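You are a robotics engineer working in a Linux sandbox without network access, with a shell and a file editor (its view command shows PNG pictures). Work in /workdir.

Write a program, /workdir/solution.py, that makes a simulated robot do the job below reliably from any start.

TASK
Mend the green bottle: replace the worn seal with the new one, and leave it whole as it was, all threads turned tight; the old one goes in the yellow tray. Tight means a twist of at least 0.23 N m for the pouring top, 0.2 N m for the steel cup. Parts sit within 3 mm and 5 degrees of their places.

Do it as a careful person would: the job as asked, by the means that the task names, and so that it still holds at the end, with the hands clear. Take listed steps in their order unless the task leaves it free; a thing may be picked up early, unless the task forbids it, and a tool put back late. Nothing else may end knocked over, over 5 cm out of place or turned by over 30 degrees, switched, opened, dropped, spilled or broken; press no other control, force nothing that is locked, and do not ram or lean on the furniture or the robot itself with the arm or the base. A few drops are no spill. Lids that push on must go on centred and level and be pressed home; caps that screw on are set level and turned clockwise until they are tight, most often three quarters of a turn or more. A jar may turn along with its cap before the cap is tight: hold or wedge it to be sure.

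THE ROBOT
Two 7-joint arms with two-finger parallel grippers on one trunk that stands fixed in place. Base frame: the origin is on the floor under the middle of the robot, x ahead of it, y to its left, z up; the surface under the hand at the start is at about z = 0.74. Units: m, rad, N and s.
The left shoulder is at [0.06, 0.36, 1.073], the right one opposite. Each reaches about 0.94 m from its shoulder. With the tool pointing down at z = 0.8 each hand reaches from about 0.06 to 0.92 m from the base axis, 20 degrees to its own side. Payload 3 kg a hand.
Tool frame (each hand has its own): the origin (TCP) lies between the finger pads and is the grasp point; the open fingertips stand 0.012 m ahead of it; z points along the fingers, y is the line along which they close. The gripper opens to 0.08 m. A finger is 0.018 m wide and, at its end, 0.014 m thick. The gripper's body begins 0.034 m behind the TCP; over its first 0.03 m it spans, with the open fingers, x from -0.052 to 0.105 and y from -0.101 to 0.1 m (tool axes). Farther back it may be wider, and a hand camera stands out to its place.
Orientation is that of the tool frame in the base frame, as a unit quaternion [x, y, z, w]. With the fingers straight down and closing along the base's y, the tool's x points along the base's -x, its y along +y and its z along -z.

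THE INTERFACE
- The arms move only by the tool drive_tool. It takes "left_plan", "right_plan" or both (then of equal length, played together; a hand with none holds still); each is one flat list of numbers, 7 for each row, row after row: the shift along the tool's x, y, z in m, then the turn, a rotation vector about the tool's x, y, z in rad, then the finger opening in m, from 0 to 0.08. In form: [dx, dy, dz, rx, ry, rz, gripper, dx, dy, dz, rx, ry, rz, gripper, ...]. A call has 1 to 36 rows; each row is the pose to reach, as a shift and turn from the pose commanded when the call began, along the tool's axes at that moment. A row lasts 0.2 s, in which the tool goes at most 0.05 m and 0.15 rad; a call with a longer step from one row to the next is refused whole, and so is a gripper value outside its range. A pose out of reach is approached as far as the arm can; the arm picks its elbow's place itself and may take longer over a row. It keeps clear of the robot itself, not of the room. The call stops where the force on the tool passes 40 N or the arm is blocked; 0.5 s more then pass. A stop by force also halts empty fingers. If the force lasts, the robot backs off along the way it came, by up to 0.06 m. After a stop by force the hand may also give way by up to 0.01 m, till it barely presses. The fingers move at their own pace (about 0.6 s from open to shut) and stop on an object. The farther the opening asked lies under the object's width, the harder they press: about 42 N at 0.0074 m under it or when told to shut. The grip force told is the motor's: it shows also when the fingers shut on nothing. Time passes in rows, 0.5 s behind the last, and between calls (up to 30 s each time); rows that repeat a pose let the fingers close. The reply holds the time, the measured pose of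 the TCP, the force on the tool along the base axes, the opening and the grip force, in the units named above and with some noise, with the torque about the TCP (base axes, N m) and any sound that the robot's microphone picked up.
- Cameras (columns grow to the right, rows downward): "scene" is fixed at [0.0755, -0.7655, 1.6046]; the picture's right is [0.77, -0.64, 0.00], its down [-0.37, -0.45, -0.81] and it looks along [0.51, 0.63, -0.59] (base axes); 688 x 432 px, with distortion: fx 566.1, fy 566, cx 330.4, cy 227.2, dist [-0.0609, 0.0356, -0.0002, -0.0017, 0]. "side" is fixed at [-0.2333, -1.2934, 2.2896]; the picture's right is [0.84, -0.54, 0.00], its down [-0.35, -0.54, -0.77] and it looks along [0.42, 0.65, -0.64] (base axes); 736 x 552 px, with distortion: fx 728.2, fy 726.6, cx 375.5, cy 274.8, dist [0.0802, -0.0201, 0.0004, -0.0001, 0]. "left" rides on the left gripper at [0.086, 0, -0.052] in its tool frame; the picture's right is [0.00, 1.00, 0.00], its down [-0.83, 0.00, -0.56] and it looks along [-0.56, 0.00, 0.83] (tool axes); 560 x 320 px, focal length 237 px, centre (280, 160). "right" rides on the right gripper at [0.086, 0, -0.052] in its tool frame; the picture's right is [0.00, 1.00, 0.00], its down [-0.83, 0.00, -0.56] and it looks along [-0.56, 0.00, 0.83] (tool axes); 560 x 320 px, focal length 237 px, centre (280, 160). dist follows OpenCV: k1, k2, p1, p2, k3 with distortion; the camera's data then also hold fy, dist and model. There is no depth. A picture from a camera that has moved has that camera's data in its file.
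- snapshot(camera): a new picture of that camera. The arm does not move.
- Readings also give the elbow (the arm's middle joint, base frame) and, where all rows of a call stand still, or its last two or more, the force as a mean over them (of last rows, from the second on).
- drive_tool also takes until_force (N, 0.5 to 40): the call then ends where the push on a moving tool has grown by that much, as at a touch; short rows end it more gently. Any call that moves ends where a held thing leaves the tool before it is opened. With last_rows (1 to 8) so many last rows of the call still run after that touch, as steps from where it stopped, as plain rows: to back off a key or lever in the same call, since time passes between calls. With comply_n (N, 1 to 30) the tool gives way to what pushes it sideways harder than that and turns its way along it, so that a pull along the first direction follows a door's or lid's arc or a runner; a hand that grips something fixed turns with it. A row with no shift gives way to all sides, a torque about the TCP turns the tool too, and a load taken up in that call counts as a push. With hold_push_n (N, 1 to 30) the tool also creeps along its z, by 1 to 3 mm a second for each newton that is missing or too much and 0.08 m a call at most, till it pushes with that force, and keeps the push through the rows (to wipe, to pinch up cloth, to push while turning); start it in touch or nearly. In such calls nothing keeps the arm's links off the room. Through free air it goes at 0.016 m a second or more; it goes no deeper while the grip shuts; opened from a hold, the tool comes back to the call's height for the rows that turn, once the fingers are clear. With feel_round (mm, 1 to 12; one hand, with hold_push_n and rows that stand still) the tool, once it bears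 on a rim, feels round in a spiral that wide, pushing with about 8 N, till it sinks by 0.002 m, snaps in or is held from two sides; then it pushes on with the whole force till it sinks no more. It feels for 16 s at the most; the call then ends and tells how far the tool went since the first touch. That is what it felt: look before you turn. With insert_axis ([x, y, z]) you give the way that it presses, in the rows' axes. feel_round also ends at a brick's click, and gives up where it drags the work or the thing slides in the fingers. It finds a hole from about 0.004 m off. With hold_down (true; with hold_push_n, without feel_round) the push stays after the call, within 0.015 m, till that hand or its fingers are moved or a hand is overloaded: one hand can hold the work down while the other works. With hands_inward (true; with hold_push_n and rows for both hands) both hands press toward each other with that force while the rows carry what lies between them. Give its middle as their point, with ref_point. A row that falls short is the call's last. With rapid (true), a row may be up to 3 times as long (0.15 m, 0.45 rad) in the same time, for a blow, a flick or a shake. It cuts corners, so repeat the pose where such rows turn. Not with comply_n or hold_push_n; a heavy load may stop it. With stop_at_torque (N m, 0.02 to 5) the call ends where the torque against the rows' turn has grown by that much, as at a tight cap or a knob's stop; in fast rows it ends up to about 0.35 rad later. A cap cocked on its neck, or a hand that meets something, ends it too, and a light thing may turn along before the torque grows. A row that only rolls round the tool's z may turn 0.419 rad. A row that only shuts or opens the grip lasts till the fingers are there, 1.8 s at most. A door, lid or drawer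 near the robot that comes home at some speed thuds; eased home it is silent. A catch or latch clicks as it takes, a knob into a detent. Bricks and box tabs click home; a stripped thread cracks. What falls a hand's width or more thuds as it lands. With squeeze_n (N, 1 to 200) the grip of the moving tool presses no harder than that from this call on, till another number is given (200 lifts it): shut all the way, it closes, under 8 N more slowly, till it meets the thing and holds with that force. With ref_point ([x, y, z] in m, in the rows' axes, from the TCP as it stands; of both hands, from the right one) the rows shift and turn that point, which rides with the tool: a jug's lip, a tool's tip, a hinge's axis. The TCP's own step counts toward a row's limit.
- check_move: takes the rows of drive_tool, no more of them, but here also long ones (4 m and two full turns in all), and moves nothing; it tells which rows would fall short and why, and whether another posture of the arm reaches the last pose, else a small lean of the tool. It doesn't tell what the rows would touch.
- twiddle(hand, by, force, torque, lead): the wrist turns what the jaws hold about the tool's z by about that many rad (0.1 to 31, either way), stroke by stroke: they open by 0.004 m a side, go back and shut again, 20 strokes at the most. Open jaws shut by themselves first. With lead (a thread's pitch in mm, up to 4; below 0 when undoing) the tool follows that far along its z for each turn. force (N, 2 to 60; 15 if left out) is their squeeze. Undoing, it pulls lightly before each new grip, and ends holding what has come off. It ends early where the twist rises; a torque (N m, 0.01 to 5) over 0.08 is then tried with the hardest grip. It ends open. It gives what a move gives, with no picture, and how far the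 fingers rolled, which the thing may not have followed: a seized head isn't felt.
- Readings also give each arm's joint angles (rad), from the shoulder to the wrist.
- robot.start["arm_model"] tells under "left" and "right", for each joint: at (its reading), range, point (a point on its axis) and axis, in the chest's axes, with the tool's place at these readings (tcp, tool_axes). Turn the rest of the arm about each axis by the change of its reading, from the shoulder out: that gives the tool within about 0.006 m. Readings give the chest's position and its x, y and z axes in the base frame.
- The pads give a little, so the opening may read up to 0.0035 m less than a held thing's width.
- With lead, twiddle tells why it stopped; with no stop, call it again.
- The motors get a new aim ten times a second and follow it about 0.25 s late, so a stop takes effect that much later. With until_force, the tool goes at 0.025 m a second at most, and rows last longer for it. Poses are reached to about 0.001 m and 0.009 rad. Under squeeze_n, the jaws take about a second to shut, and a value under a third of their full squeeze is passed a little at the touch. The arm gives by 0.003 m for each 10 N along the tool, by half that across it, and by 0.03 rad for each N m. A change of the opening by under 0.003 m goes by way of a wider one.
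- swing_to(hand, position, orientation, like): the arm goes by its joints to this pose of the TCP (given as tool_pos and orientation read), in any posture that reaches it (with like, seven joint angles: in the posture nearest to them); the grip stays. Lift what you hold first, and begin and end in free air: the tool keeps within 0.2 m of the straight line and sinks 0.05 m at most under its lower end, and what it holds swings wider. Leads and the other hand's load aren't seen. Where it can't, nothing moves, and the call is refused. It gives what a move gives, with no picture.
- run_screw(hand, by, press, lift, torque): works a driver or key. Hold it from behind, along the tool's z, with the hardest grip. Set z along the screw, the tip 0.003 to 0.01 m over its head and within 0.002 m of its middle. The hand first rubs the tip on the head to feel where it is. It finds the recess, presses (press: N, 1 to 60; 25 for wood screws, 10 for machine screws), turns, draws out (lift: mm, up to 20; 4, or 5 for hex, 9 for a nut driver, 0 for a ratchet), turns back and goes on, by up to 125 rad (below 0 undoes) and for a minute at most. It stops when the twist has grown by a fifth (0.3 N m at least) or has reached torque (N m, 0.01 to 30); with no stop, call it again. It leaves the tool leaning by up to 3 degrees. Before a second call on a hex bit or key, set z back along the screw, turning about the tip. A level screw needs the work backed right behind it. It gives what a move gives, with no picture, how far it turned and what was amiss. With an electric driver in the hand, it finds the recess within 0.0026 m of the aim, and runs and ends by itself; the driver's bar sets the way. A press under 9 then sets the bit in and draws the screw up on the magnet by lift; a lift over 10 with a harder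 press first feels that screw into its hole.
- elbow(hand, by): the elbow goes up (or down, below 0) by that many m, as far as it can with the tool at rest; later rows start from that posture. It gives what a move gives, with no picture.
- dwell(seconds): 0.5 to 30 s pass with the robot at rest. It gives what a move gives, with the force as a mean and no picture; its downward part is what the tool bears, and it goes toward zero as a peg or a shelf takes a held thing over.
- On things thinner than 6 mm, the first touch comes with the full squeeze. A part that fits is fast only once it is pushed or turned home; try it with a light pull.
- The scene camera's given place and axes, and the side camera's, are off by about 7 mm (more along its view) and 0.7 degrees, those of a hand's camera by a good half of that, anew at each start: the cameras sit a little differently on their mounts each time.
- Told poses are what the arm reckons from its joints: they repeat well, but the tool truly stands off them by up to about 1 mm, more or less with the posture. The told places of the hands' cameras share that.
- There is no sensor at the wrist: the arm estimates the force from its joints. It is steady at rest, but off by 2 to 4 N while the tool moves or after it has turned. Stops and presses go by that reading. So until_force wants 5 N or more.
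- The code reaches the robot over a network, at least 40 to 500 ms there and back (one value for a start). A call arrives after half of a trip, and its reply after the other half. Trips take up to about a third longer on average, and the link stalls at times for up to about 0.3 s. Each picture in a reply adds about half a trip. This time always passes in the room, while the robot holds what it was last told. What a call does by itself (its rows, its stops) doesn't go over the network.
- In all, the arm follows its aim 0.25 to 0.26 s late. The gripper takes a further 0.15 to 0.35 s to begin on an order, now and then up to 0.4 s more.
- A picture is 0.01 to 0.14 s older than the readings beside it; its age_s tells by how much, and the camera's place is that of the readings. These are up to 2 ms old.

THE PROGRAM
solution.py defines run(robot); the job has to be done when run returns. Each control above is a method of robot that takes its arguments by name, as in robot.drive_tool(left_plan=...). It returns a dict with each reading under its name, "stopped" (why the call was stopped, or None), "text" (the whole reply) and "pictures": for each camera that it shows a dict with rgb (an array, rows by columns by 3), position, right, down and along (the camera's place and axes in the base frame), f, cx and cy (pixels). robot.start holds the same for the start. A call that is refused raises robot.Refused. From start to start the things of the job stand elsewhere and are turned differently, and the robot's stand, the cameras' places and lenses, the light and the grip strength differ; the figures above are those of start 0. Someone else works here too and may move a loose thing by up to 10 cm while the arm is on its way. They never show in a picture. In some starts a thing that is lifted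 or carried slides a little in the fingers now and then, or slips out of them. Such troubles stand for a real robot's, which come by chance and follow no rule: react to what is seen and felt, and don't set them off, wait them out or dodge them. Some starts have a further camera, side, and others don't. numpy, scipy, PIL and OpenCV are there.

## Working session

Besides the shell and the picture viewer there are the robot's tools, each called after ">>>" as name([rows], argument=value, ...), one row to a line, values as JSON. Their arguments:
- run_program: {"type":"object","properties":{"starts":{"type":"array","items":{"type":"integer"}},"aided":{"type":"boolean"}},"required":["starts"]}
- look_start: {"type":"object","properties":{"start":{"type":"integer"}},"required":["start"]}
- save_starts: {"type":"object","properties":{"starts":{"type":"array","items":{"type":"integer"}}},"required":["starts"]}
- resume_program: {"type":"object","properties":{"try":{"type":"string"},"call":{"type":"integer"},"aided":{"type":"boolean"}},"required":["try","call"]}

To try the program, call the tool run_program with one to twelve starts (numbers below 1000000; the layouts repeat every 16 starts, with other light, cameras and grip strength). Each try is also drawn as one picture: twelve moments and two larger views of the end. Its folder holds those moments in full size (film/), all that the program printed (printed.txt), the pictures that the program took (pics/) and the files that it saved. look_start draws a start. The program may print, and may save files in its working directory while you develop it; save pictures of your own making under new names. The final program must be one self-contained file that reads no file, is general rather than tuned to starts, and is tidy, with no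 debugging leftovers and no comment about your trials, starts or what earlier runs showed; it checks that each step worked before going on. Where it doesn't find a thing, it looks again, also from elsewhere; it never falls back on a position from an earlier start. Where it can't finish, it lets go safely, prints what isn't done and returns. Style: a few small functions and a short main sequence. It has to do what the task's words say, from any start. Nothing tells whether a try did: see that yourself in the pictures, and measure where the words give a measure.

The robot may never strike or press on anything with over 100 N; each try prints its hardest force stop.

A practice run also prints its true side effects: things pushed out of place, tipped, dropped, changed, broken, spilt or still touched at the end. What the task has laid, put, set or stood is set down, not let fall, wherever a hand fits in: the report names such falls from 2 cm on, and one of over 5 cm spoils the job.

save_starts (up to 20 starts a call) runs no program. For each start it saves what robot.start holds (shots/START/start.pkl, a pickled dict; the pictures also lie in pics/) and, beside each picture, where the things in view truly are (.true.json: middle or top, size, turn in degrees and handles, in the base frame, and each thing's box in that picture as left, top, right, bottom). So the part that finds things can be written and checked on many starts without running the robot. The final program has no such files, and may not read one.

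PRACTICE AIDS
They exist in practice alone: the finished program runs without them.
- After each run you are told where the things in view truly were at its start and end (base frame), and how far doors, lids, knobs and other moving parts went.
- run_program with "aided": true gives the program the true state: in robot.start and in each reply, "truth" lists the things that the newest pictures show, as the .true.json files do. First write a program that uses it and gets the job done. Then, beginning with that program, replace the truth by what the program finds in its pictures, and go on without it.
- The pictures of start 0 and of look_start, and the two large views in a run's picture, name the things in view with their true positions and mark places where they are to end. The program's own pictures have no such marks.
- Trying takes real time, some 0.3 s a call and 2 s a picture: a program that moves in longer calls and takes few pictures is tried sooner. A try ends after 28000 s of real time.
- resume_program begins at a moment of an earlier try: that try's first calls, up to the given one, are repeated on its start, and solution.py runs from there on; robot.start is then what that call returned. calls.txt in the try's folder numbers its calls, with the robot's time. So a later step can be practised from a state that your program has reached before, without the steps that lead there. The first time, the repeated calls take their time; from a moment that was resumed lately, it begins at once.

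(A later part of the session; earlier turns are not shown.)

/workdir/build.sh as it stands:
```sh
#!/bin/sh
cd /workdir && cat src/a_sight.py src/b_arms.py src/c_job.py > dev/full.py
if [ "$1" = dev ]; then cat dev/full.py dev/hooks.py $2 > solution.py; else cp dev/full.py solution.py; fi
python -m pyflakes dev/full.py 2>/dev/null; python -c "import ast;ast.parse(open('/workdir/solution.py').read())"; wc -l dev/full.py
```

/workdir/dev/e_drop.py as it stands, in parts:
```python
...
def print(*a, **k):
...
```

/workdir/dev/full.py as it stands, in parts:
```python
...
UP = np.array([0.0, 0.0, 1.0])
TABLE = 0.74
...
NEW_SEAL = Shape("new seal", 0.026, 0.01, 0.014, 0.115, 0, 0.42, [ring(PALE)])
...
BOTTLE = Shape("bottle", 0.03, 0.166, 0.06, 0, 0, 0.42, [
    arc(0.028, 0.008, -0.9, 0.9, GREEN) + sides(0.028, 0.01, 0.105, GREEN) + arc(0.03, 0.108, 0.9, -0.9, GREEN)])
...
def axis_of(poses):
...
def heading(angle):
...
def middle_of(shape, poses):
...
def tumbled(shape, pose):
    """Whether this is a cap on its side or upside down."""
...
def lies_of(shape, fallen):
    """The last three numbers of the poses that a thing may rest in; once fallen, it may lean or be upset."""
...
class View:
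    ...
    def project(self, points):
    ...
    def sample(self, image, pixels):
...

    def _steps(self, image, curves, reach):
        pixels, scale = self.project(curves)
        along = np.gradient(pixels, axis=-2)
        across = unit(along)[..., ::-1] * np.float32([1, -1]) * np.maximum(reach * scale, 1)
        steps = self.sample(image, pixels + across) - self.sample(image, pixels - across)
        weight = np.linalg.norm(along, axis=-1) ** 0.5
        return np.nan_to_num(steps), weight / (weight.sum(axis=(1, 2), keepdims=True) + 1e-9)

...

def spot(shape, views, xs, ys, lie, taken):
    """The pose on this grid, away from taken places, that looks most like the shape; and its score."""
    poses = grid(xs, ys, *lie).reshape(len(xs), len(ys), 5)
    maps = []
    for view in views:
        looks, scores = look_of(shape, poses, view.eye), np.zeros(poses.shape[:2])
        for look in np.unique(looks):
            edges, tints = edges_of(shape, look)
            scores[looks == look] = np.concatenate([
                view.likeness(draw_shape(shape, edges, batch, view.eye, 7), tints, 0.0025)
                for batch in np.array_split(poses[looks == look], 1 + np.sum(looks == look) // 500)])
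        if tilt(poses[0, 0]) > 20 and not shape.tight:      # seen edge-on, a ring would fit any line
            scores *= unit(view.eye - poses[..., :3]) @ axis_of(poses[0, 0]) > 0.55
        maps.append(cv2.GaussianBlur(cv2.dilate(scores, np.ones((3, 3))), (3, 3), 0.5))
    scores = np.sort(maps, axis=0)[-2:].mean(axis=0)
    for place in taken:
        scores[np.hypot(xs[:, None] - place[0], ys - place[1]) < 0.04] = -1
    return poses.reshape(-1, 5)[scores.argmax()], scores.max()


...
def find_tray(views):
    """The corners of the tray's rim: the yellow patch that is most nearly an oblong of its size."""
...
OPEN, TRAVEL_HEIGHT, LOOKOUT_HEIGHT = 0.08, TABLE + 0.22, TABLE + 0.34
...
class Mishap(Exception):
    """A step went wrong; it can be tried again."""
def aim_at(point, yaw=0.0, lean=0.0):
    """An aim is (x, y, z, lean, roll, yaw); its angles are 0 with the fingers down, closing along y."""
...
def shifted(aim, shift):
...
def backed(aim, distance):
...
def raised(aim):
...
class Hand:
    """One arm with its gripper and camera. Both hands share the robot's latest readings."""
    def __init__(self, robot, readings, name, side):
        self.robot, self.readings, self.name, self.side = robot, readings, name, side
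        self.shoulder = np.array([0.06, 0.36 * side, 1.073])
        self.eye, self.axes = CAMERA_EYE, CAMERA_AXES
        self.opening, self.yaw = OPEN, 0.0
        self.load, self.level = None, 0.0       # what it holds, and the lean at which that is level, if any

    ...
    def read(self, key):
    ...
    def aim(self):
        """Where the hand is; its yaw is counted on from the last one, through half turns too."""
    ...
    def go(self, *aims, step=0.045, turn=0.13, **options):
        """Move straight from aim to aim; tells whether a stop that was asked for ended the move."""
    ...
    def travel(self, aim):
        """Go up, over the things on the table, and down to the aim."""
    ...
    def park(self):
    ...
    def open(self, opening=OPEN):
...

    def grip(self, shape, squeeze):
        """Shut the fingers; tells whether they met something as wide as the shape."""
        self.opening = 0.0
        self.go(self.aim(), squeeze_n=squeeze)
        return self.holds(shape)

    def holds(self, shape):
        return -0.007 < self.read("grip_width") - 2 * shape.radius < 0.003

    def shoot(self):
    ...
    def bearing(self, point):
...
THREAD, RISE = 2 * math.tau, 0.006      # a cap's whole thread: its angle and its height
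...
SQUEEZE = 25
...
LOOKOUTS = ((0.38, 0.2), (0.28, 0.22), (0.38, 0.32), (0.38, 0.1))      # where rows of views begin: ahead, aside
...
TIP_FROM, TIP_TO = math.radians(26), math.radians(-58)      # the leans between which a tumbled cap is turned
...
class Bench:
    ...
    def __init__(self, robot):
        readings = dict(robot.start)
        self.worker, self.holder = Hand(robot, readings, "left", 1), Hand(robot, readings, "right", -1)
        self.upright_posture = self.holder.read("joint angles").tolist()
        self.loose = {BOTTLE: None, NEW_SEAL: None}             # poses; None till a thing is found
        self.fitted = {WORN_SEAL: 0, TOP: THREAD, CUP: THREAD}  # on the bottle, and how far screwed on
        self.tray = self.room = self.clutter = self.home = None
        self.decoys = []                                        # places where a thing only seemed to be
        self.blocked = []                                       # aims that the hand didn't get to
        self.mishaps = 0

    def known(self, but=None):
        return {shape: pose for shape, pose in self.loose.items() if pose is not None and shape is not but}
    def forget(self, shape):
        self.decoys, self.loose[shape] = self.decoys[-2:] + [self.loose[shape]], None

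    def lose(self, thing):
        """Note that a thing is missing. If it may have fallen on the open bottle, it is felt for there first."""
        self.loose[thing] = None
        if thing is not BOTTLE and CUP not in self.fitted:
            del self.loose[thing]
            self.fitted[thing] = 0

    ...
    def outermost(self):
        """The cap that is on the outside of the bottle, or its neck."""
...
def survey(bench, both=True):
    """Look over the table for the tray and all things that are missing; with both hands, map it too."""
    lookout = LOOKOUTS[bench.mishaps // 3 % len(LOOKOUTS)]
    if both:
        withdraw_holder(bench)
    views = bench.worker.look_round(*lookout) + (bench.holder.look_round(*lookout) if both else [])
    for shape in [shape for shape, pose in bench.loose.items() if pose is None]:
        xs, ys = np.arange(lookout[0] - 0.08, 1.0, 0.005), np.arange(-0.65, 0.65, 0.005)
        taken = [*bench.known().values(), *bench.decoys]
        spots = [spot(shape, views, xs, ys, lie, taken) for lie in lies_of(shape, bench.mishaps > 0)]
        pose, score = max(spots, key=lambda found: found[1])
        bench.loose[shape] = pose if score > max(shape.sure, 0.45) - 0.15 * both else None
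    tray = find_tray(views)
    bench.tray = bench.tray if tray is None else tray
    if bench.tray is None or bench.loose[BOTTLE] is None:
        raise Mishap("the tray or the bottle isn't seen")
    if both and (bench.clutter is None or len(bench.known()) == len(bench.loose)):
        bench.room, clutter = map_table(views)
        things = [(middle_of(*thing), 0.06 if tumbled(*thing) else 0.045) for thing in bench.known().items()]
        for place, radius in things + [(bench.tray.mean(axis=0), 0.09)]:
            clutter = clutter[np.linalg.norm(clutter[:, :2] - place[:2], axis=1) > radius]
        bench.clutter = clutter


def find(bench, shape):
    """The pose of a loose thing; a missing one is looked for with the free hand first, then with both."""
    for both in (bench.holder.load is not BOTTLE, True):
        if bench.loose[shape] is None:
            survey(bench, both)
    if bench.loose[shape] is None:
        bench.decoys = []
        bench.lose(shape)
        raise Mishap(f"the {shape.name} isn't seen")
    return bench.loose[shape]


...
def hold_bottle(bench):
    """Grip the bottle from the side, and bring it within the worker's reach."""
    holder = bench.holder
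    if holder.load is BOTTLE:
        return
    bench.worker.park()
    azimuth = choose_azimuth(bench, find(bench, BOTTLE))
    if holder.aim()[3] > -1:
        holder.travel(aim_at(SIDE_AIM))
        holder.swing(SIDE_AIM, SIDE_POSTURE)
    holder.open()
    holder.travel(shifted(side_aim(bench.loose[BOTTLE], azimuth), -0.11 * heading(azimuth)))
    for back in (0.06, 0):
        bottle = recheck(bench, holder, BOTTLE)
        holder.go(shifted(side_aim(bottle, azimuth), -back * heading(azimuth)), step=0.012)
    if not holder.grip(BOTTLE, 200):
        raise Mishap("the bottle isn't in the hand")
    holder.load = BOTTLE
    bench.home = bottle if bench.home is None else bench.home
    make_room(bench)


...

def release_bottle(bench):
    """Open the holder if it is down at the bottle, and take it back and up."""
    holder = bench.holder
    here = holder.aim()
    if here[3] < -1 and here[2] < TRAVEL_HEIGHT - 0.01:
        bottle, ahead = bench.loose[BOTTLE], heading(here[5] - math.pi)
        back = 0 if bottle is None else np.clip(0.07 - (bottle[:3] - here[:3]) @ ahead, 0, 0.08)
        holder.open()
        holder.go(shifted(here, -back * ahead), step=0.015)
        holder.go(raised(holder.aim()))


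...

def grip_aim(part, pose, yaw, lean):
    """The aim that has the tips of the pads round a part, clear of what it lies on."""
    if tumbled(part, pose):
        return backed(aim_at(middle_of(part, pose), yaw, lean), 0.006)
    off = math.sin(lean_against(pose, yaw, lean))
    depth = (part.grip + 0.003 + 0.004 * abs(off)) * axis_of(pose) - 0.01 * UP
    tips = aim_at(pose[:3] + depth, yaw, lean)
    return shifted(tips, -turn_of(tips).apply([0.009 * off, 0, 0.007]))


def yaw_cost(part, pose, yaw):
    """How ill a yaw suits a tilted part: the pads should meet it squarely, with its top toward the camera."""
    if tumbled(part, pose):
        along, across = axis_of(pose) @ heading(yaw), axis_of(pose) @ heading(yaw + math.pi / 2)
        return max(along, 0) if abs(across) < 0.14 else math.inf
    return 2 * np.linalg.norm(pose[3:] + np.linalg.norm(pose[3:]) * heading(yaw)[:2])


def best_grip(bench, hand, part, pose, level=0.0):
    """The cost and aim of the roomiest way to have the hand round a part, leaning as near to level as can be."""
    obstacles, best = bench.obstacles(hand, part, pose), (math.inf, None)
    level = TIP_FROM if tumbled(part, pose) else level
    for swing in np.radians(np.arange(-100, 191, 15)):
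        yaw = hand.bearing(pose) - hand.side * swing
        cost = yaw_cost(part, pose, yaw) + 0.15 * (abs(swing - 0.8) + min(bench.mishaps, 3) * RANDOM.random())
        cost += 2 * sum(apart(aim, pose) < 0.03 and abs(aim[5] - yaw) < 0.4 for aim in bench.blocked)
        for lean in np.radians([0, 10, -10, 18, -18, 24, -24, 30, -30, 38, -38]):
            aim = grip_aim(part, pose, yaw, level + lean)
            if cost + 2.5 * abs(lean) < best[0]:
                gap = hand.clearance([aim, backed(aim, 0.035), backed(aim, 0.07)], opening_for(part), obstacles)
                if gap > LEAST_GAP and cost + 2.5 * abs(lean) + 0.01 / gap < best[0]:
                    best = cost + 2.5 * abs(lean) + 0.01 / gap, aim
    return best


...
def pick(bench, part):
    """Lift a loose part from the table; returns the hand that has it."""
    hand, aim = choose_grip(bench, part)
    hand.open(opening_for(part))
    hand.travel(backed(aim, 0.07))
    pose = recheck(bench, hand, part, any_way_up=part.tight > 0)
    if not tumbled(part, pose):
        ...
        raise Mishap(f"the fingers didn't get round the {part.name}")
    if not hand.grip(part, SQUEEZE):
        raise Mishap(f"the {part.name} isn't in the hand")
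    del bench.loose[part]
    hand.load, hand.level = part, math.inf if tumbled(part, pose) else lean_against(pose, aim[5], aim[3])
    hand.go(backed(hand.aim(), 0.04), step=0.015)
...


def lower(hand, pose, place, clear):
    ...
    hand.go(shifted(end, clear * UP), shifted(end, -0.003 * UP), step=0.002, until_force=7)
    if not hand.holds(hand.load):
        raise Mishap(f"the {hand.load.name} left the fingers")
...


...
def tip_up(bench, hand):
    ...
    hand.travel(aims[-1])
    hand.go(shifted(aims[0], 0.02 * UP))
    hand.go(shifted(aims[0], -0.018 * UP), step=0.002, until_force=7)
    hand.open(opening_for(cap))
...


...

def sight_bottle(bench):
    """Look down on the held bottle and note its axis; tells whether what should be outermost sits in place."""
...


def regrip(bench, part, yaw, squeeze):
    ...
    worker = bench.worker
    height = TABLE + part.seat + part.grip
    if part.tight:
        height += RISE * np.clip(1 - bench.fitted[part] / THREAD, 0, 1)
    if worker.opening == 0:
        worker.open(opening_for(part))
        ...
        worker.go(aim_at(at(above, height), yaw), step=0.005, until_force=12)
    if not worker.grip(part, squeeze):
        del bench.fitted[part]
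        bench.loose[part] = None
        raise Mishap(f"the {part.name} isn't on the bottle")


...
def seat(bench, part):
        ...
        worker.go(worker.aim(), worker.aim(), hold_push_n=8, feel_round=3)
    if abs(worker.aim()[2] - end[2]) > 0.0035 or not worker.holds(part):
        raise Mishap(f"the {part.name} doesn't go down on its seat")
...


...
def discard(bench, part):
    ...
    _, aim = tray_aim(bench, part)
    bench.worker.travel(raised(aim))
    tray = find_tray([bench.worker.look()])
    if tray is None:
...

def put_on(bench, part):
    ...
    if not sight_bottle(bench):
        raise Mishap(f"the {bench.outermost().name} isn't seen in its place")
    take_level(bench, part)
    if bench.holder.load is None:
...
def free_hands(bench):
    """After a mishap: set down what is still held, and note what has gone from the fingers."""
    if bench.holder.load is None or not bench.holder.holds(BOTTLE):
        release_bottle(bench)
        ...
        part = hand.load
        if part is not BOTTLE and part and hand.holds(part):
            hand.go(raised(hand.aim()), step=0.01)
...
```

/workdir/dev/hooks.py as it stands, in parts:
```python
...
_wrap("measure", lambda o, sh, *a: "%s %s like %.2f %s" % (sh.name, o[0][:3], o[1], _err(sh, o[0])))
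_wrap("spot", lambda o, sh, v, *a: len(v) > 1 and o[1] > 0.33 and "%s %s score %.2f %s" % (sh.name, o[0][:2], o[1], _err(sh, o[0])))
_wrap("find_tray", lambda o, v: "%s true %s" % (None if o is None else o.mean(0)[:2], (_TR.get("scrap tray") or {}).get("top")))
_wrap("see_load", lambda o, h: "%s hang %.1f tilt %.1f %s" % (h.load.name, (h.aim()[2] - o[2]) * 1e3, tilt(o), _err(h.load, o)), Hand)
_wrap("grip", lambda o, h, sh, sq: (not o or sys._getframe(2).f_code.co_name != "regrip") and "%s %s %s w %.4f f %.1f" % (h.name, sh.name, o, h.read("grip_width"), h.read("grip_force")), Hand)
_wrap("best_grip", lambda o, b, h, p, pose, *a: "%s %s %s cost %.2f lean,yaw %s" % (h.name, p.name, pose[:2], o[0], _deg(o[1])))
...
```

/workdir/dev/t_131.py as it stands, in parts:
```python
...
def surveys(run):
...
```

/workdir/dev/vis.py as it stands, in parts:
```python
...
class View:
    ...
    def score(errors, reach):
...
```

View /workdir/dev/chg.png

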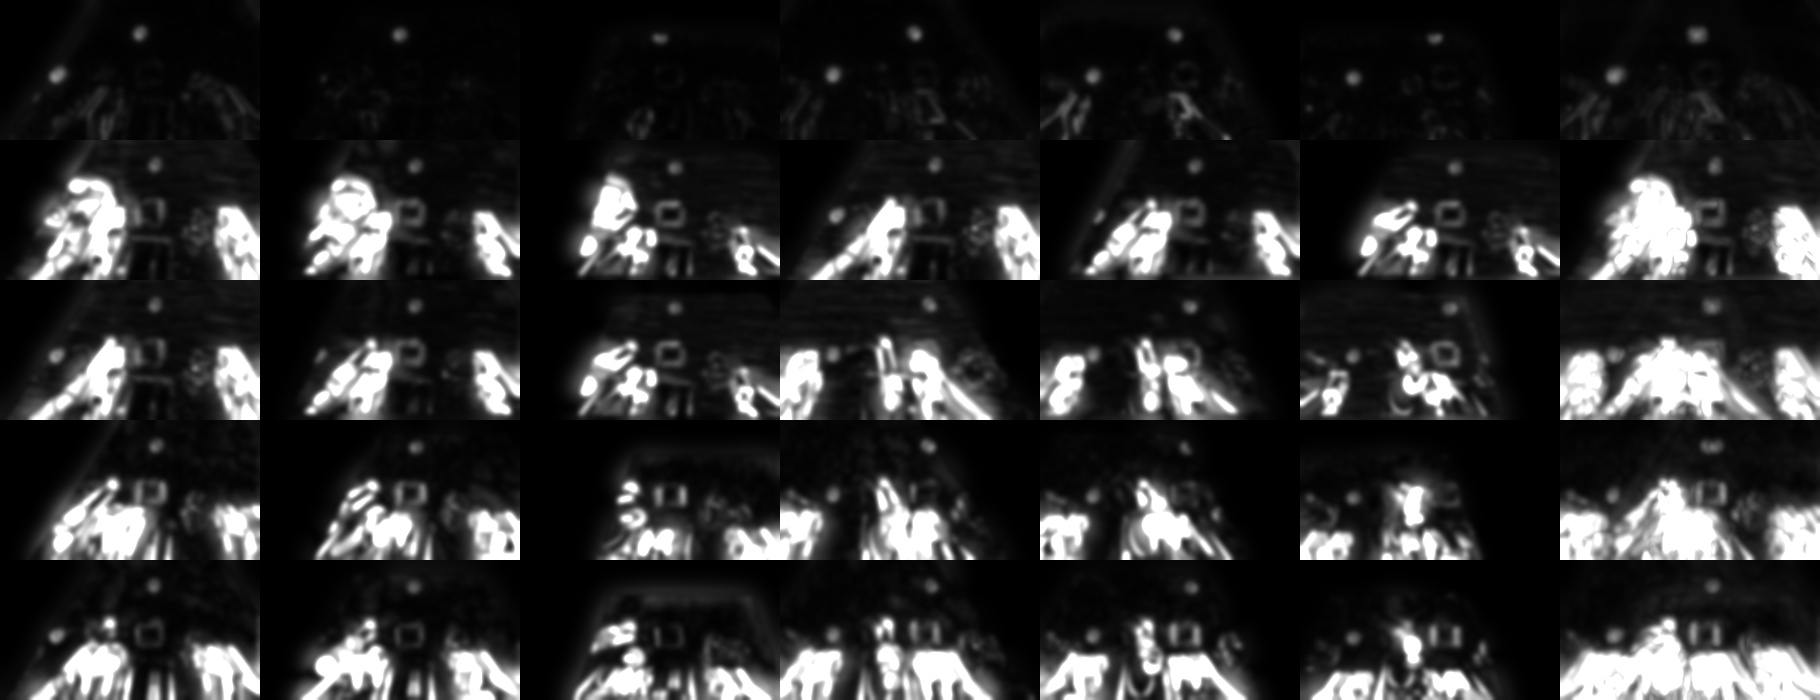

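```bash
cd /workdir && python dev/t_change.py runs/030_start131 11 12 >/dev/null && cp dev/chg.png dev/chg1.png && python dev/t_change.py runs/030_start129 1 2 3 && python -c "
import cv2,numpy as np
cv2.imwrite('/workdir/dev/chg.png',np.vstack([cv2.imread('/workdir/dev/chg1.png'),cv2.imread('/workdir/dev/chg.png')]))"
python - <<'E'
from PIL import Image, ImageDraw
def mont(d,names,out,cols=2):
    W=Image.new('RGB',(560*cols,320*((len(names)+cols-1)//cols)))
    for i,n in enumerate(names):
        m=Image.open(f'/workdir/runs/{d}/pics/{n}.png').convert('RGB'); ImageDraw.Draw(m).text((3,3),n,fill=(255,0,0)); W.paste(m,((i%cols)*560,(i//cols)*320))
    W.save('/workdir/dev/'+out)
import os
P=sorted(p[:-4] for p in os.listdir('/workdir/runs/030_start131/pics') if p.endswith('png'))
i=P.index('541_left'); j=P.index('446_left')
mont('030_start131',P[i:i+6]+[P[j+2],P[j+5],P[j+6]],'m131.png',3)
E
```

```text
[('006_left', 6), ('189_left', 6), ('219_right', 3), ('260_left', 6), ('295_left', 6), ('330_left', 6), ('365_left', 6), ('421_left', 6), ('456_left', 6), ('491_left', 6), ('527_left', 6), ('576_left', 6), ('610_left', 6), ('645_left', 6), ('694_left', 6), ('743_left', 6), ('777_left', 6), ('811_left', 6), ('865_left', 6), ('899_left', 6), ('932_left', 6)]Traceback (most recent call last):
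  File "/workdir/dev/t_change.py", line 17, in <module>
    cv2.imwrite('dev/chg.png',np.clip(np.vstack(rows)*400,0,255).astype(np.uint8))
                                      ~~~~~~~~~^^^^^^
    return _nx.concatenate(arrs, 0, dtype=dtype, casting=casting)
           ~~~~~~~~~~~~~~~^^^^^^^^^^^^^^^^^^^^^^^^^^^^^^^^^^^^^^^
ValueError: all the input array dimensions except for the concatenation axis must match exactly, but along dimension 1, the array at index 0 has size 1820 and the array at index 1 has size 1040
```

View /workdir/dev/chg.png

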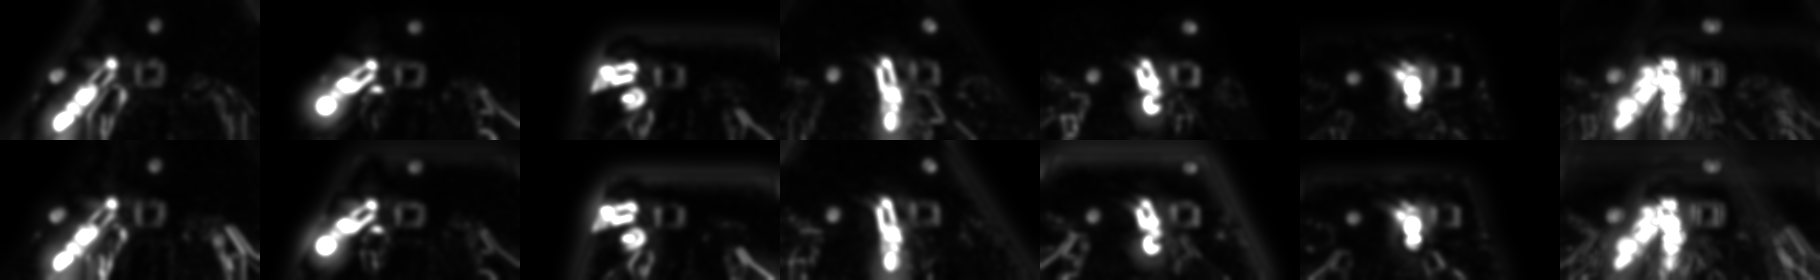

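View /workdir/dev/m131.png

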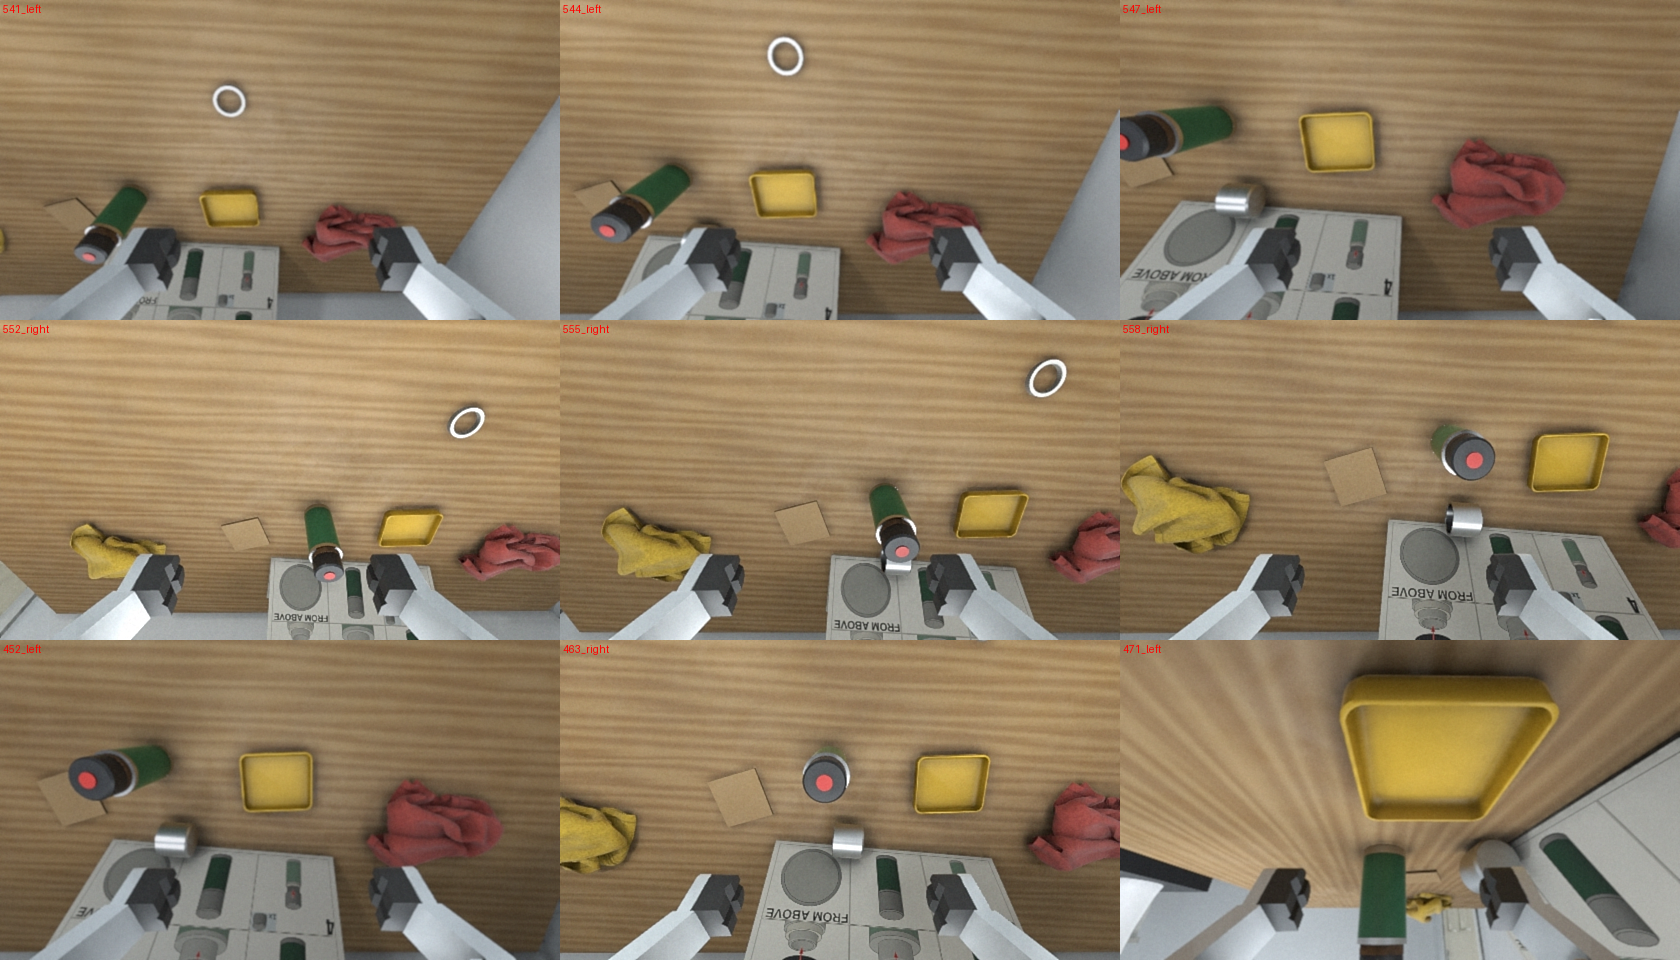

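```bash
cd /workdir && python - <<'E'
import re
def sub(path, pairs):
    s=open(path).read()
    for a,b in pairs:
        assert s.count(a)==1,(path,a,s.count(a))
        s=s.replace(a,b)
    open(path,'w').write(s)

sub('src/a_sight.py',[
('''    def _steps(self, image, curves, reach):''',
'''    def novelty(self, earlier, points):
        """How much has changed round a grid of points, up to 1, if one of the earlier views was taken from here."""
        for view in earlier:
            if np.linalg.norm(view.eye - self.eye) < 0.02:
                now, then = (each.sample(each.logs, each.project(points)[0]) for each in (self, view))
                fine, coarse = (cv2.GaussianBlur(np.nan_to_num(now - then), (0, 0), blur) for blur in (1, 12))
                return np.minimum(cv2.GaussianBlur(np.linalg.norm(fine - coarse, axis=-1), (0, 0), 2.5) / 0.3, 1)
        return 1

    def _steps(self, image, curves, reach):'''),
('''def spot(shape, views, xs, ys, lie, taken):
    """The pose on this grid, away from taken places, that looks most like the shape; and its score."""''',
'''def spot(shape, views, xs, ys, lie, taken, without=()):
    """The pose on this grid, away from taken places, that looks most like the shape; and its score.

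    Views of the table without the thing rule out the places where nothing has changed.
    """'''),
('''        maps.append(cv2.GaussianBlur(cv2.dilate(''','''        scores *= view.novelty(without, middle_of(shape, poses))
        maps.append(cv2.GaussianBlur(cv2.dilate('''),
])

sub('src/b_arms.py',[
('''        self.opening, self.yaw = OPEN, 0.0
''','''        self.opening, self.width, self.yaw = OPEN, 0.0, 0.0
'''),
('''    def grip(self, shape, squeeze):
        """Shut the fingers; tells whether they met something as wide as the shape."""
        self.opening = 0.0
        self.go(self.aim(), squeeze_n=squeeze)
        return self.holds(shape)

    def holds(self, shape):
        return -0.007 < self.read("grip_width") - 2 * shape.radius < 0.003
''','''    def grip(self, width, squeeze):
        """Shut the fingers; tells whether they met something of this width."""
        self.opening, self.width = 0.0, width
        self.go(self.aim(), squeeze_n=squeeze)
        return self.holds()

    def holds(self):
        return -0.007 < self.read("grip_width") - self.width < 0.003
'''),
])

sub('src/c_job.py',[
('''        self.decoys = []                                        # places where a thing only seemed to be
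''','''        self.first_views = []                                   # of the table as it was found
        self.decoys = []                                        # places where a thing only seemed to be
'''),
('''        self.mishaps = 0

''','''        self.mishaps = self.searches = 0

'''),
('''        self.decoys, self.loose[shape] = self.decoys[-2:] + [self.loose[shape]], None
''','''        """Note that a thing isn't to be had where it seemed to be."""
        self.decoys.append(self.loose[shape])
        self.loose[shape], self.searches = None, self.searches + 1
        if len(self.decoys) > 4:
            self.lose(shape)
'''),
('''        self.loose[thing] = None
        if thing is not BOTTLE''','''        self.loose[thing], self.decoys, self.searches = None, [], self.searches + 1
        if thing is not BOTTLE'''),
('''    lookout = LOOKOUTS[bench.mishaps // 3 % len(LOOKOUTS)]
''','''    searches = bench.mishaps if bench.clutter is None else bench.searches
    lookout = LOOKOUTS[0 if searches % 3 else searches // 3 % len(LOOKOUTS)]
'''),
('''        taken = [*bench.known().values(), *bench.decoys]
        spots = [spot(shape, views, xs, ys, lie, taken) for lie in lies_of(shape, bench.mishaps > 0)]
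''','''        taken = [*bench.known().values(), *bench.decoys]
        without = () if shape in (BOTTLE, NEW_SEAL) else bench.first_views
        spots = [spot(shape, views, xs, ys, lie, taken, without) for lie in lies_of(shape, bench.mishaps > 0)]
'''),
('''max(shape.sure, 0.45) - 0.15 * both else None
''','''max(shape.sure, 0.45) - 0.2 * both else None
'''),
('''    tray = find_tray(views)
    bench.tray = bench.tray if tray is None else tray
''','''    tray, bench.first_views = find_tray(views), bench.first_views or views
    bench.tray = bench.tray if tray is None else tray
'''),
('''        bench.decoys = []
        bench.lose(shape)
''','''        bench.lose(shape)
'''),
('''    if not holder.grip(BOTTLE, 200):''','''    if not holder.grip(2 * BOTTLE.radius, 200):'''),
('''def grip_aim(part, pose, yaw, lean):
    """The aim that has the tips of the pads round a part, clear of what it lies on."""
    if tumbled(part, pose):
        return backed(aim_at(middle_of(part, pose), yaw, lean), 0.006)
''','''def endwise(part, pose, yaw):
    """Whether fingers of this yaw would pinch a tumbled cap between its two ends."""
    return tumbled(part, pose) and abs(axis_of(pose) @ heading(yaw + math.pi / 2)) > 0.97


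def grip_aim(part, pose, yaw, lean):
    """The aim that has the tips of the pads round a part, clear of what it lies on."""
    if tumbled(part, pose):
        back = part.radius - 0.006 if endwise(part, pose, yaw) else 0.006
        return backed(aim_at(middle_of(part, pose), yaw, lean), back)
'''),
('''        return max(along, 0) if abs(across) < 0.14 else math.inf
''','''        return max(along, 0) if abs(across) < 0.14 else 1.5 if abs(along) < 0.14 else math.inf
'''),
('''    level = TIP_FROM if tumbled(part, pose) else level
    for swing in np.radians(np.arange(-100, 191, 15)):
        yaw = hand.bearing(pose) - hand.side * swing
''','''    for swing in np.radians(np.arange(-100, 191, 15)):
        yaw = hand.bearing(pose) - hand.side * swing
        best_lean = TIP_FROM if tumbled(part, pose) and not endwise(part, pose, yaw) else level
'''),
('''grip_aim(part, pose, yaw, level + lean)''','''grip_aim(part, pose, yaw, best_lean + lean)'''),
('''    if not hand.grip(part, SQUEEZE):
        raise Mishap(f"the {part.name} isn't in the hand")
    del bench.loose[part]
''','''    if not hand.grip(part.height if endwise(part, pose, aim[5]) else 2 * part.radius, SQUEEZE):
        raise Mishap(f"the {part.name} isn't in the hand")
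    del bench.loose[part]
    bench.decoys, bench.searches = [], 0
'''),
('''    if not hand.holds(hand.load):''','''    if not hand.holds():'''),
('''    hand.go(shifted(aims[0], 0.02 * UP))
''','''    hand.go(shifted(aims[0], 0.028 * UP))
'''),
('''def sight_bottle(bench):''','''def start_afresh(bench, trouble):
    """Take both hands off the bottle, so that it stands flat again and is gripped anew."""
    bench.worker.open()
    bench.worker.park()
    release_bottle(bench)
    raise Mishap(trouble)


def sight_bottle(bench):'''),
('''        release_bottle(bench)
        raise Mishap("the bottle has shifted in the hand")
''','''        start_afresh(bench, "the bottle has shifted in the hand")
'''),
('''    height = TABLE + part.seat + part.grip
    if part.tight:
        height += RISE * np.clip(1 - bench.fitted[part] / THREAD, 0, 1)
''','''    height = TABLE + part.seat + part.grip
    height += RISE * np.clip(1 - bench.fitted[part] / THREAD, 0, 1) if part.tight else 0.001 * (bench.mishaps % 3)
'''),
('''    if not worker.grip(part, squeeze):
        del bench.fitted[part]
''','''    if not worker.grip(2 * part.radius, squeeze):
        if worker.read("grip_width") > worker.width:
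            start_afresh(bench, f"the fingers met the bottle instead of the {part.name}")
        del bench.fitted[part]
'''),
('''or not worker.holds(part):''','''or not worker.holds():'''),
('''    bench.worker.travel(raised(aim))
    tray =''','''    bench.worker.travel(raised(backed(aim, 0.2)))
    tray ='''),
('''        raise Mishap(f"the {bench.outermost().name} isn't seen in its place")
''','''        start_afresh(bench, f"the {bench.outermost().name} isn't seen in its place")
'''),
('''not bench.holder.holds(BOTTLE):''','''not bench.holder.holds():'''),
('''part and hand.holds(part):''','''part and hand.holds():'''),
])
sub('dev/hooks.py',[('''lambda o, h, sh, sq: (not o or sys._getframe(2).f_code.co_name != "regrip") and "%s %s %s w %.4f f %.1f" % (h.name, sh.name, o,''','''lambda o, h, sh, sq: (not o or sys._getframe(2).f_code.co_name != "regrip") and "%s %s %s w %.4f f %.1f" % (h.name, sh, o,'''),
('o[1] > 0.33 and','o[1] > 0.25 and')])
E
./build.sh; grep -n "holds(\|\.grip(" dev/full.py; cat dev/e_tumble2.py; cat dev/e_drop.py
cat > dev/t_nov.py <<'E'
import sys; sys.path.insert(0,'/workdir/dev')
exec(open('/workdir/dev/t_131.py').read().split('def job')[0])
def job(a):
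    run,k,shape,taken=a; shape=globals()[shape]
    S=surveys(run); ref=[view(*x) for x in S[0]]; s=S[k]; views=[view(*x) for x in s]
    xs, ys = np.arange(0.3, 1.0, 0.005), np.arange(-0.65, 0.65, 0.005)
    t0=time.process_time()
    for n in range(2):
        sp=[spot(shape,views,xs,ys,lie,taken,ref) for lie in lies_of(shape,True)]
        p,sc=max(sp,key=lambda f:f[1]); taken=taken+[p]
        print(run,os.path.basename(s[0][0]),len(s),np.array(s[0][1]['position'])[:2],shape.name,'best %.2f'%sc,middle_of(shape,p),axis_of(p),'%.0f s'%(time.process_time()-t0),flush=True)
if __name__=='__main__':
    with Pool(2) as P: P.map(job,[('runs/030_start131',11,'CUP',[(0.65,-0.112),(0.44,0.12)]),('runs/030_start131',12,'CUP',[(0.65,-0.112),(0.44,0.12)]),
       ('runs/030_start129',1,'WORN_SEAL',[(0.562,-0.155),(0.44,0.12),(0.546,0.12),(0.44,0.01)]),('runs/030_start129',3,'WORN_SEAL',[(0.5,-0.155),(0.44,0.12),(0.546,0.12),(0.44,0.01)])],1)
E
time python dev/t_nov.py
```

```text
1128 dev/full.py
436:        return self.holds()
438:    def holds(self):
671:    if not holder.grip(2 * BOTTLE.radius, 200):
812:    if not hand.grip(part.height if endwise(part, pose, aim[5]) else 2 * part.radius, SQUEEZE):
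826:    if not hand.holds():
922:    if not worker.grip(2 * part.radius, squeeze):
969:    if abs(worker.aim()[2] - end[2]) > 0.0035 or not worker.holds():
1080:    if bench.holder.load is None or not bench.holder.holds():
1084:        if part is not BOTTLE and part and hand.holds():

# ---- before each cap is put on, upset it (using the truth) and make the program think it was lost
import random as _rnd
def _mid(cap): return np.array(_TR[cap.name]["centre"])
def quarter(bench, cap, yaw):
    w = bench.worker
    def pivot(c, lean): return backed(aim_at(c, yaw, lean), 0.006)
    w.open(opening_for(cap)); c = _mid(cap)
    w.travel(backed(pivot(c, 0.45), 0.07)); w.look(); c = _mid(cap)
    w.go(pivot(c, 0.45), step=0.01, until_force=10)
    ok = w.grip(cap, SQUEEZE)
    w.go(pivot(c + 0.04 * UP, 0.45), pivot(c + 0.04 * UP, -1.01))
    w.go(pivot(at(c, TABLE + 0.038), -1.01), step=0.01)
    w.go(pivot(at(c, TABLE + 0.012), -1.01), step=0.002, until_force=7)
    z = w.aim()[2]; w.open(opening_for(cap)); w.go(backed(w.aim(), 0.07), step=0.02); w.look()
    print(_t(), "RESULT", cap.name, ok, "yaw %.0f" % math.degrees(yaw), c, "->", _TR[cap.name]["centre"], _TR[cap.name]["tilt"], _TR[cap.name]["yaw"])
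    w.go(raised(w.aim()))
def upset(bench, cap):
    if bench.mishaps: return
    w = bench.worker; rng = _ST.setdefault("rng", _rnd.Random(str(w.robot.start["pictures"]["left"]["rgb"][5, :9])))
    c = _mid(cap); obst = bench.obstacles(w, cap, c); best = []
    for swing in np.radians(np.arange(-30, 121, 10)):
        yaw = w.bearing(c) - swing
        aims = [backed(aim_at(at(c, TABLE + 0.024), yaw, l), b) for l in (0.45, -1.01) for b in (0.006, 0.05)]
        best.append((min(w.clearance(aims, 0.07, obst), 0.015) + 0.003 * rng.random(), yaw))
    for k in range(rng.choice([1, 2, 2, 3])): quarter(bench, cap, max(best)[1])
    bench.loose[cap] = None
_S = list(STEPS); _S.insert(7, ("upset", upset, CUP)); _S.insert(6, ("upset", upset, TOP)); STEPS = tuple(_S)

# ---- forced drops
import random as _rnd
_call2 = Hand.call
def call(self, control, **a):
    plan = a.get(self.name + "_plan"); b = _ST["bench"]
    if "rng" not in _ST: _ST["rng"] = _rnd.Random(str(self.robot.start["right_tool_pos"]) + str(self.robot.start["pictures"]["left"]["rgb"][5, :9]) + SALT); _ST["drops"] = 0
    rng = _ST["rng"]; part = self.load
    names = []; f = sys._getframe()
    while f: names.append(f.f_code.co_name); f = f.f_back
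    if plan and part and part is not BOTTLE and plan[-1] == 0 and "travel" in names and len(plan) >= 35 and _ST["drops"] < MAXDROPS and b.mishaps == 0 and rng.random() < PDROP[part.name]:
        n = len(plan) // 7; k = rng.randrange(0, n - 2); rows = np.array(plan).reshape(n, 7)[:k + 3].copy()
        rows[k:, 6] = 2 * part.radius + 0.005; _ST["drops"] += 1; here = self.aim()
        self.load = None; _call2(self, control, **{self.name + "_plan": rows.ravel().tolist()})
        _call2(self, "dwell", seconds=1.0)
        print(_t(), "DROP", part.name, "row", k, "/", n, "from", here[:3], "at", self.aim()[:3], "->", _TR[part.name].get("centre"), "tilt", _TR[part.name].get("tilt"))
        _call2(self, control, **{self.name + "_plan": [0, 0, 0, 0, 0, 0, 0.0]}); self.load = part
        self.readings["stopped"] = "forced: the held thing left the tool"
        return self.readings["stopped"]
    return _call2(self, control, **a)
Hand.call = call
SALT, MAXDROPS = "b", 5
PDROP = {"new seal": 0.3, "worn seal": 0.4, "pouring top": 0.8, "steel cup": 0.8}
_real_print, _LOG = print, open("log.txt", "w")
def print(*a, **k):
    _real_print(*a, file=_LOG, flush=True)
    s = " ".join(str(x) for x in a)
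    if any(w in s for w in ("DROP", "Not done", "bears", "mended")): _real_print(s[:150], flush=True)
runs/030_start131 541_left 6 [0.295 0.198] steel cup best 0.31 [ 0.78  -0.09   0.766] [ 0.  0. -1.] 28 s
runs/030_start131 575_left 6 [0.294 0.201] steel cup best 0.31 [ 0.78  -0.09   0.765] [0. 0. 1.] 29 s
runs/030_start131 541_left 6 [0.295 0.198] steel cup best 0.29 [0.43  0.08  0.765] [0. 0. 1.] 56 s
runs/030_start131 575_left 6 [0.294 0.201] steel cup best 0.29 [ 0.652 -0.128  0.77 ] [-0.5    0.866  0.   ] 57 s
runs/030_start129 189_left 6 [0.293 0.2  ] worn seal best 0.52 [ 0.67  -0.285  0.767] [0. 0. 1.] 35 s
runs/030_start129 260_left 6 [0.293 0.2  ] worn seal best 0.35 [ 0.66  -0.29   0.767] [0. 0. 1.] 36 s
runs/030_start129 189_left 6 [0.293 0.2  ] worn seal best 0.43 [ 0.7   -0.315  0.745] [0. 0. 1.] 75 s
runs/030_start129 260_left 6 [0.293 0.2  ] worn seal best 0.32 [ 0.597 -0.132  0.76 ] [ 0.428 -0.428  0.796] 75 s
real	2m14.858s
user	4m25.038s
sys	0m0.592s
```

```bash
cd /workdir && cat > dev/cap.py <<'E'

_call3 = Hand.call
def call(self, control, **a):
    if self.readings["time_s"] > 1300: raise RuntimeError("dev time cap")
    return _call3(self, control, **a)
Hand.call = call
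E
./build.sh dev "dev/quiet.py dev/cap.py"
```

```text
1128 dev/full.py
```

>>> run_program(starts=[131,129,127], aided=true)

```text
start 131: the program ran to its end; ended at 849 s after 493 calls; force stops 0; side effects: none; picture: runs/032_start131/film.png
truly, at the start (base frame, m): vacuum bottle middle [0.677, -0.126, 0.808], turned -80.0 degrees; new seal middle [0.695, -0.391, 0.745], turned -71.0 degrees; steel cup middle [0.677, -0.126, 0.881], turned -80.0 degrees; scrap tray top [0.685, 0.09, 0.744], turned -87.0 degrees; seal card middle [0.716, -0.275, 0.743], turned -74.0 degrees; yellow tray middle [0.685, 0.09, 0.751], turned -87.0 degrees; leaflet middle [0.913, -0.017, 0.873], turned -95.0 degrees
truly, at the end (base frame, m): vacuum bottle middle [0.678, -0.127, 0.808], turned -86.0 degrees; new seal middle [0.678, -0.128, 0.86], turned -159.0 degrees; steel cup middle [0.678, -0.127, 0.881], turned -30.0 degrees; worn seal middle [0.685, 0.091, 0.749], turned 12.0 degrees; scrap tray top [0.686, 0.089, 0.744], turned -87.0 degrees; seal card middle [0.716, -0.275, 0.743], turned -74.0 degrees; leaflet middle [0.913, -0.017, 0.873], turned -95.0 degrees; yellow tray middle [0.686, 0.089, 0.751], turned -87.0 degrees
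The pouring top bears a twist of 0.56 N m.
The pouring top bears a twist of 0.65 N m.
The steel cup bears a twist of 0.66 N m.
The bottle is mended.

start 129: the program ran to its end; ended at 583 s after 333 calls; force stops 0; side effects: none; picture: runs/032_start129/film.png
truly, at the start (base frame, m): vacuum bottle middle [0.563, -0.156, 0.808], turned -46.0 degrees; new seal middle [0.75, -0.247, 0.745], turned -149.0 degrees; steel cup middle [0.563, -0.156, 0.881], turned -46.0 degrees; scrap tray top [0.644, -0.007, 0.744], turned -146.0 degrees; seal card middle [0.635, -0.299, 0.743], turned -83.0 degrees; yellow tray middle [0.644, -0.007, 0.751], turned -146.0 degrees; yellow baby t-shirt middle [0.723, -0.579, 0.763], its own corners (two of the hem, then the upper outer ends) [[0.779, -0.628, 0.775], [0.627, -0.63, 0.742], [0.709, -0.484, 0.741], [0.798, -0.611, 0.767]], the middle of its top edge [0.79, -0.625, 0.742], 25% lying open; red baby t-shirt middle [0.723, 0.367, 0.76], its own corners (two of the hem, then the upper outer ends) [[0.679, 0.388, 0.741], [0.711, 0.385, 0.742], [0.661, 0.398, 0.743], [0.754, 0.313, 0.741]], the middle of its top edge [0.73, 0.436, 0.742], 28% lying open
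truly, at the end (base frame, m): vacuum bottle middle [0.562, -0.159, 0.808], turned -40.0 degrees; new seal middle [0.562, -0.159, 0.86], turned 168.0 degrees; steel cup middle [0.562, -0.159, 0.881], turned 6.0 degrees; worn seal middle [0.643, -0.007, 0.749], turned 55.0 degrees; scrap tray top [0.644, -0.007, 0.744], turned -146.0 degrees; seal card middle [0.635, -0.299, 0.743], turned -83.0 degrees; yellow tray middle [0.644, -0.007, 0.751], turned -146.0 degrees; leaflet middle [0.915, -0.12, 0.873], turned -90.0 degrees
 346.8       >> left ['the left tool went since the first touch: [-0.0009, 0.0008, -0.0197]', 'stopped in row 2 (left hand): it sank and bears again, 
The pouring top bears a twist of 0.35 N m.
The steel cup bears a twist of 0.51 N m.
The bottle is mended.

start 127: the program ran to its end; ended at 544 s after 343 calls; force stops 0; side effects: none; picture: runs/032_start127/film.png
truly, at the start (base frame, m): vacuum bottle middle [0.747, -0.025, 0.808], turned -45.0 degrees; new seal middle [0.767, -0.285, 0.745], turned -96.0 degrees; steel cup middle [0.747, -0.025, 0.881], turned -45.0 degrees; scrap tray top [0.6, -0.041, 0.744], turned -7.0 degrees; red baby t-shirt middle [0.723, 0.417, 0.76], its own corners (two of the hem, then the upper outer ends) [[0.679, 0.438, 0.741], [0.711, 0.435, 0.742], [0.661, 0.448, 0.743], [0.754, 0.363, 0.741]], the middle of its top edge [0.73, 0.486, 0.742], 28% lying open; seal card middle [0.639, -0.275, 0.743], turned -88.0 degrees
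truly, at the end (base frame, m): vacuum bottle middle [0.742, -0.027, 0.808], turned -55.0 degrees; new seal middle [0.743, -0.028, 0.86], turned -115.0 degrees; steel cup middle [0.742, -0.027, 0.881], turned 1.0 degrees; worn seal middle [0.604, -0.039, 0.749], turned 15.0 degrees; scrap tray top [0.6, -0.04, 0.744], turned -7.0 degrees; leaflet middle [0.915, -0.024, 0.873], turned -90.0 degrees; yellow tray middle [0.6, -0.04, 0.751], turned -7.0 degrees; seal card middle [0.639, -0.275, 0.743], turned -88.0 degrees; red baby t-shirt middle [0.723, 0.417, 0.76], its own corners (two of the hem, then the upper outer ends) [[0.679, 0.438, 0.741], [0.711, 0.435, 0.742], [0.661, 0.448, 0.743], [0.754, 0.363, 0.741]], the middle of its top edge [0.73, 0.486, 0.742], 28% lying open
The pouring top bears a twist of 0.52 N m.
The steel cup bears a twist of 0.58 N m.
The bottle is mended.
```

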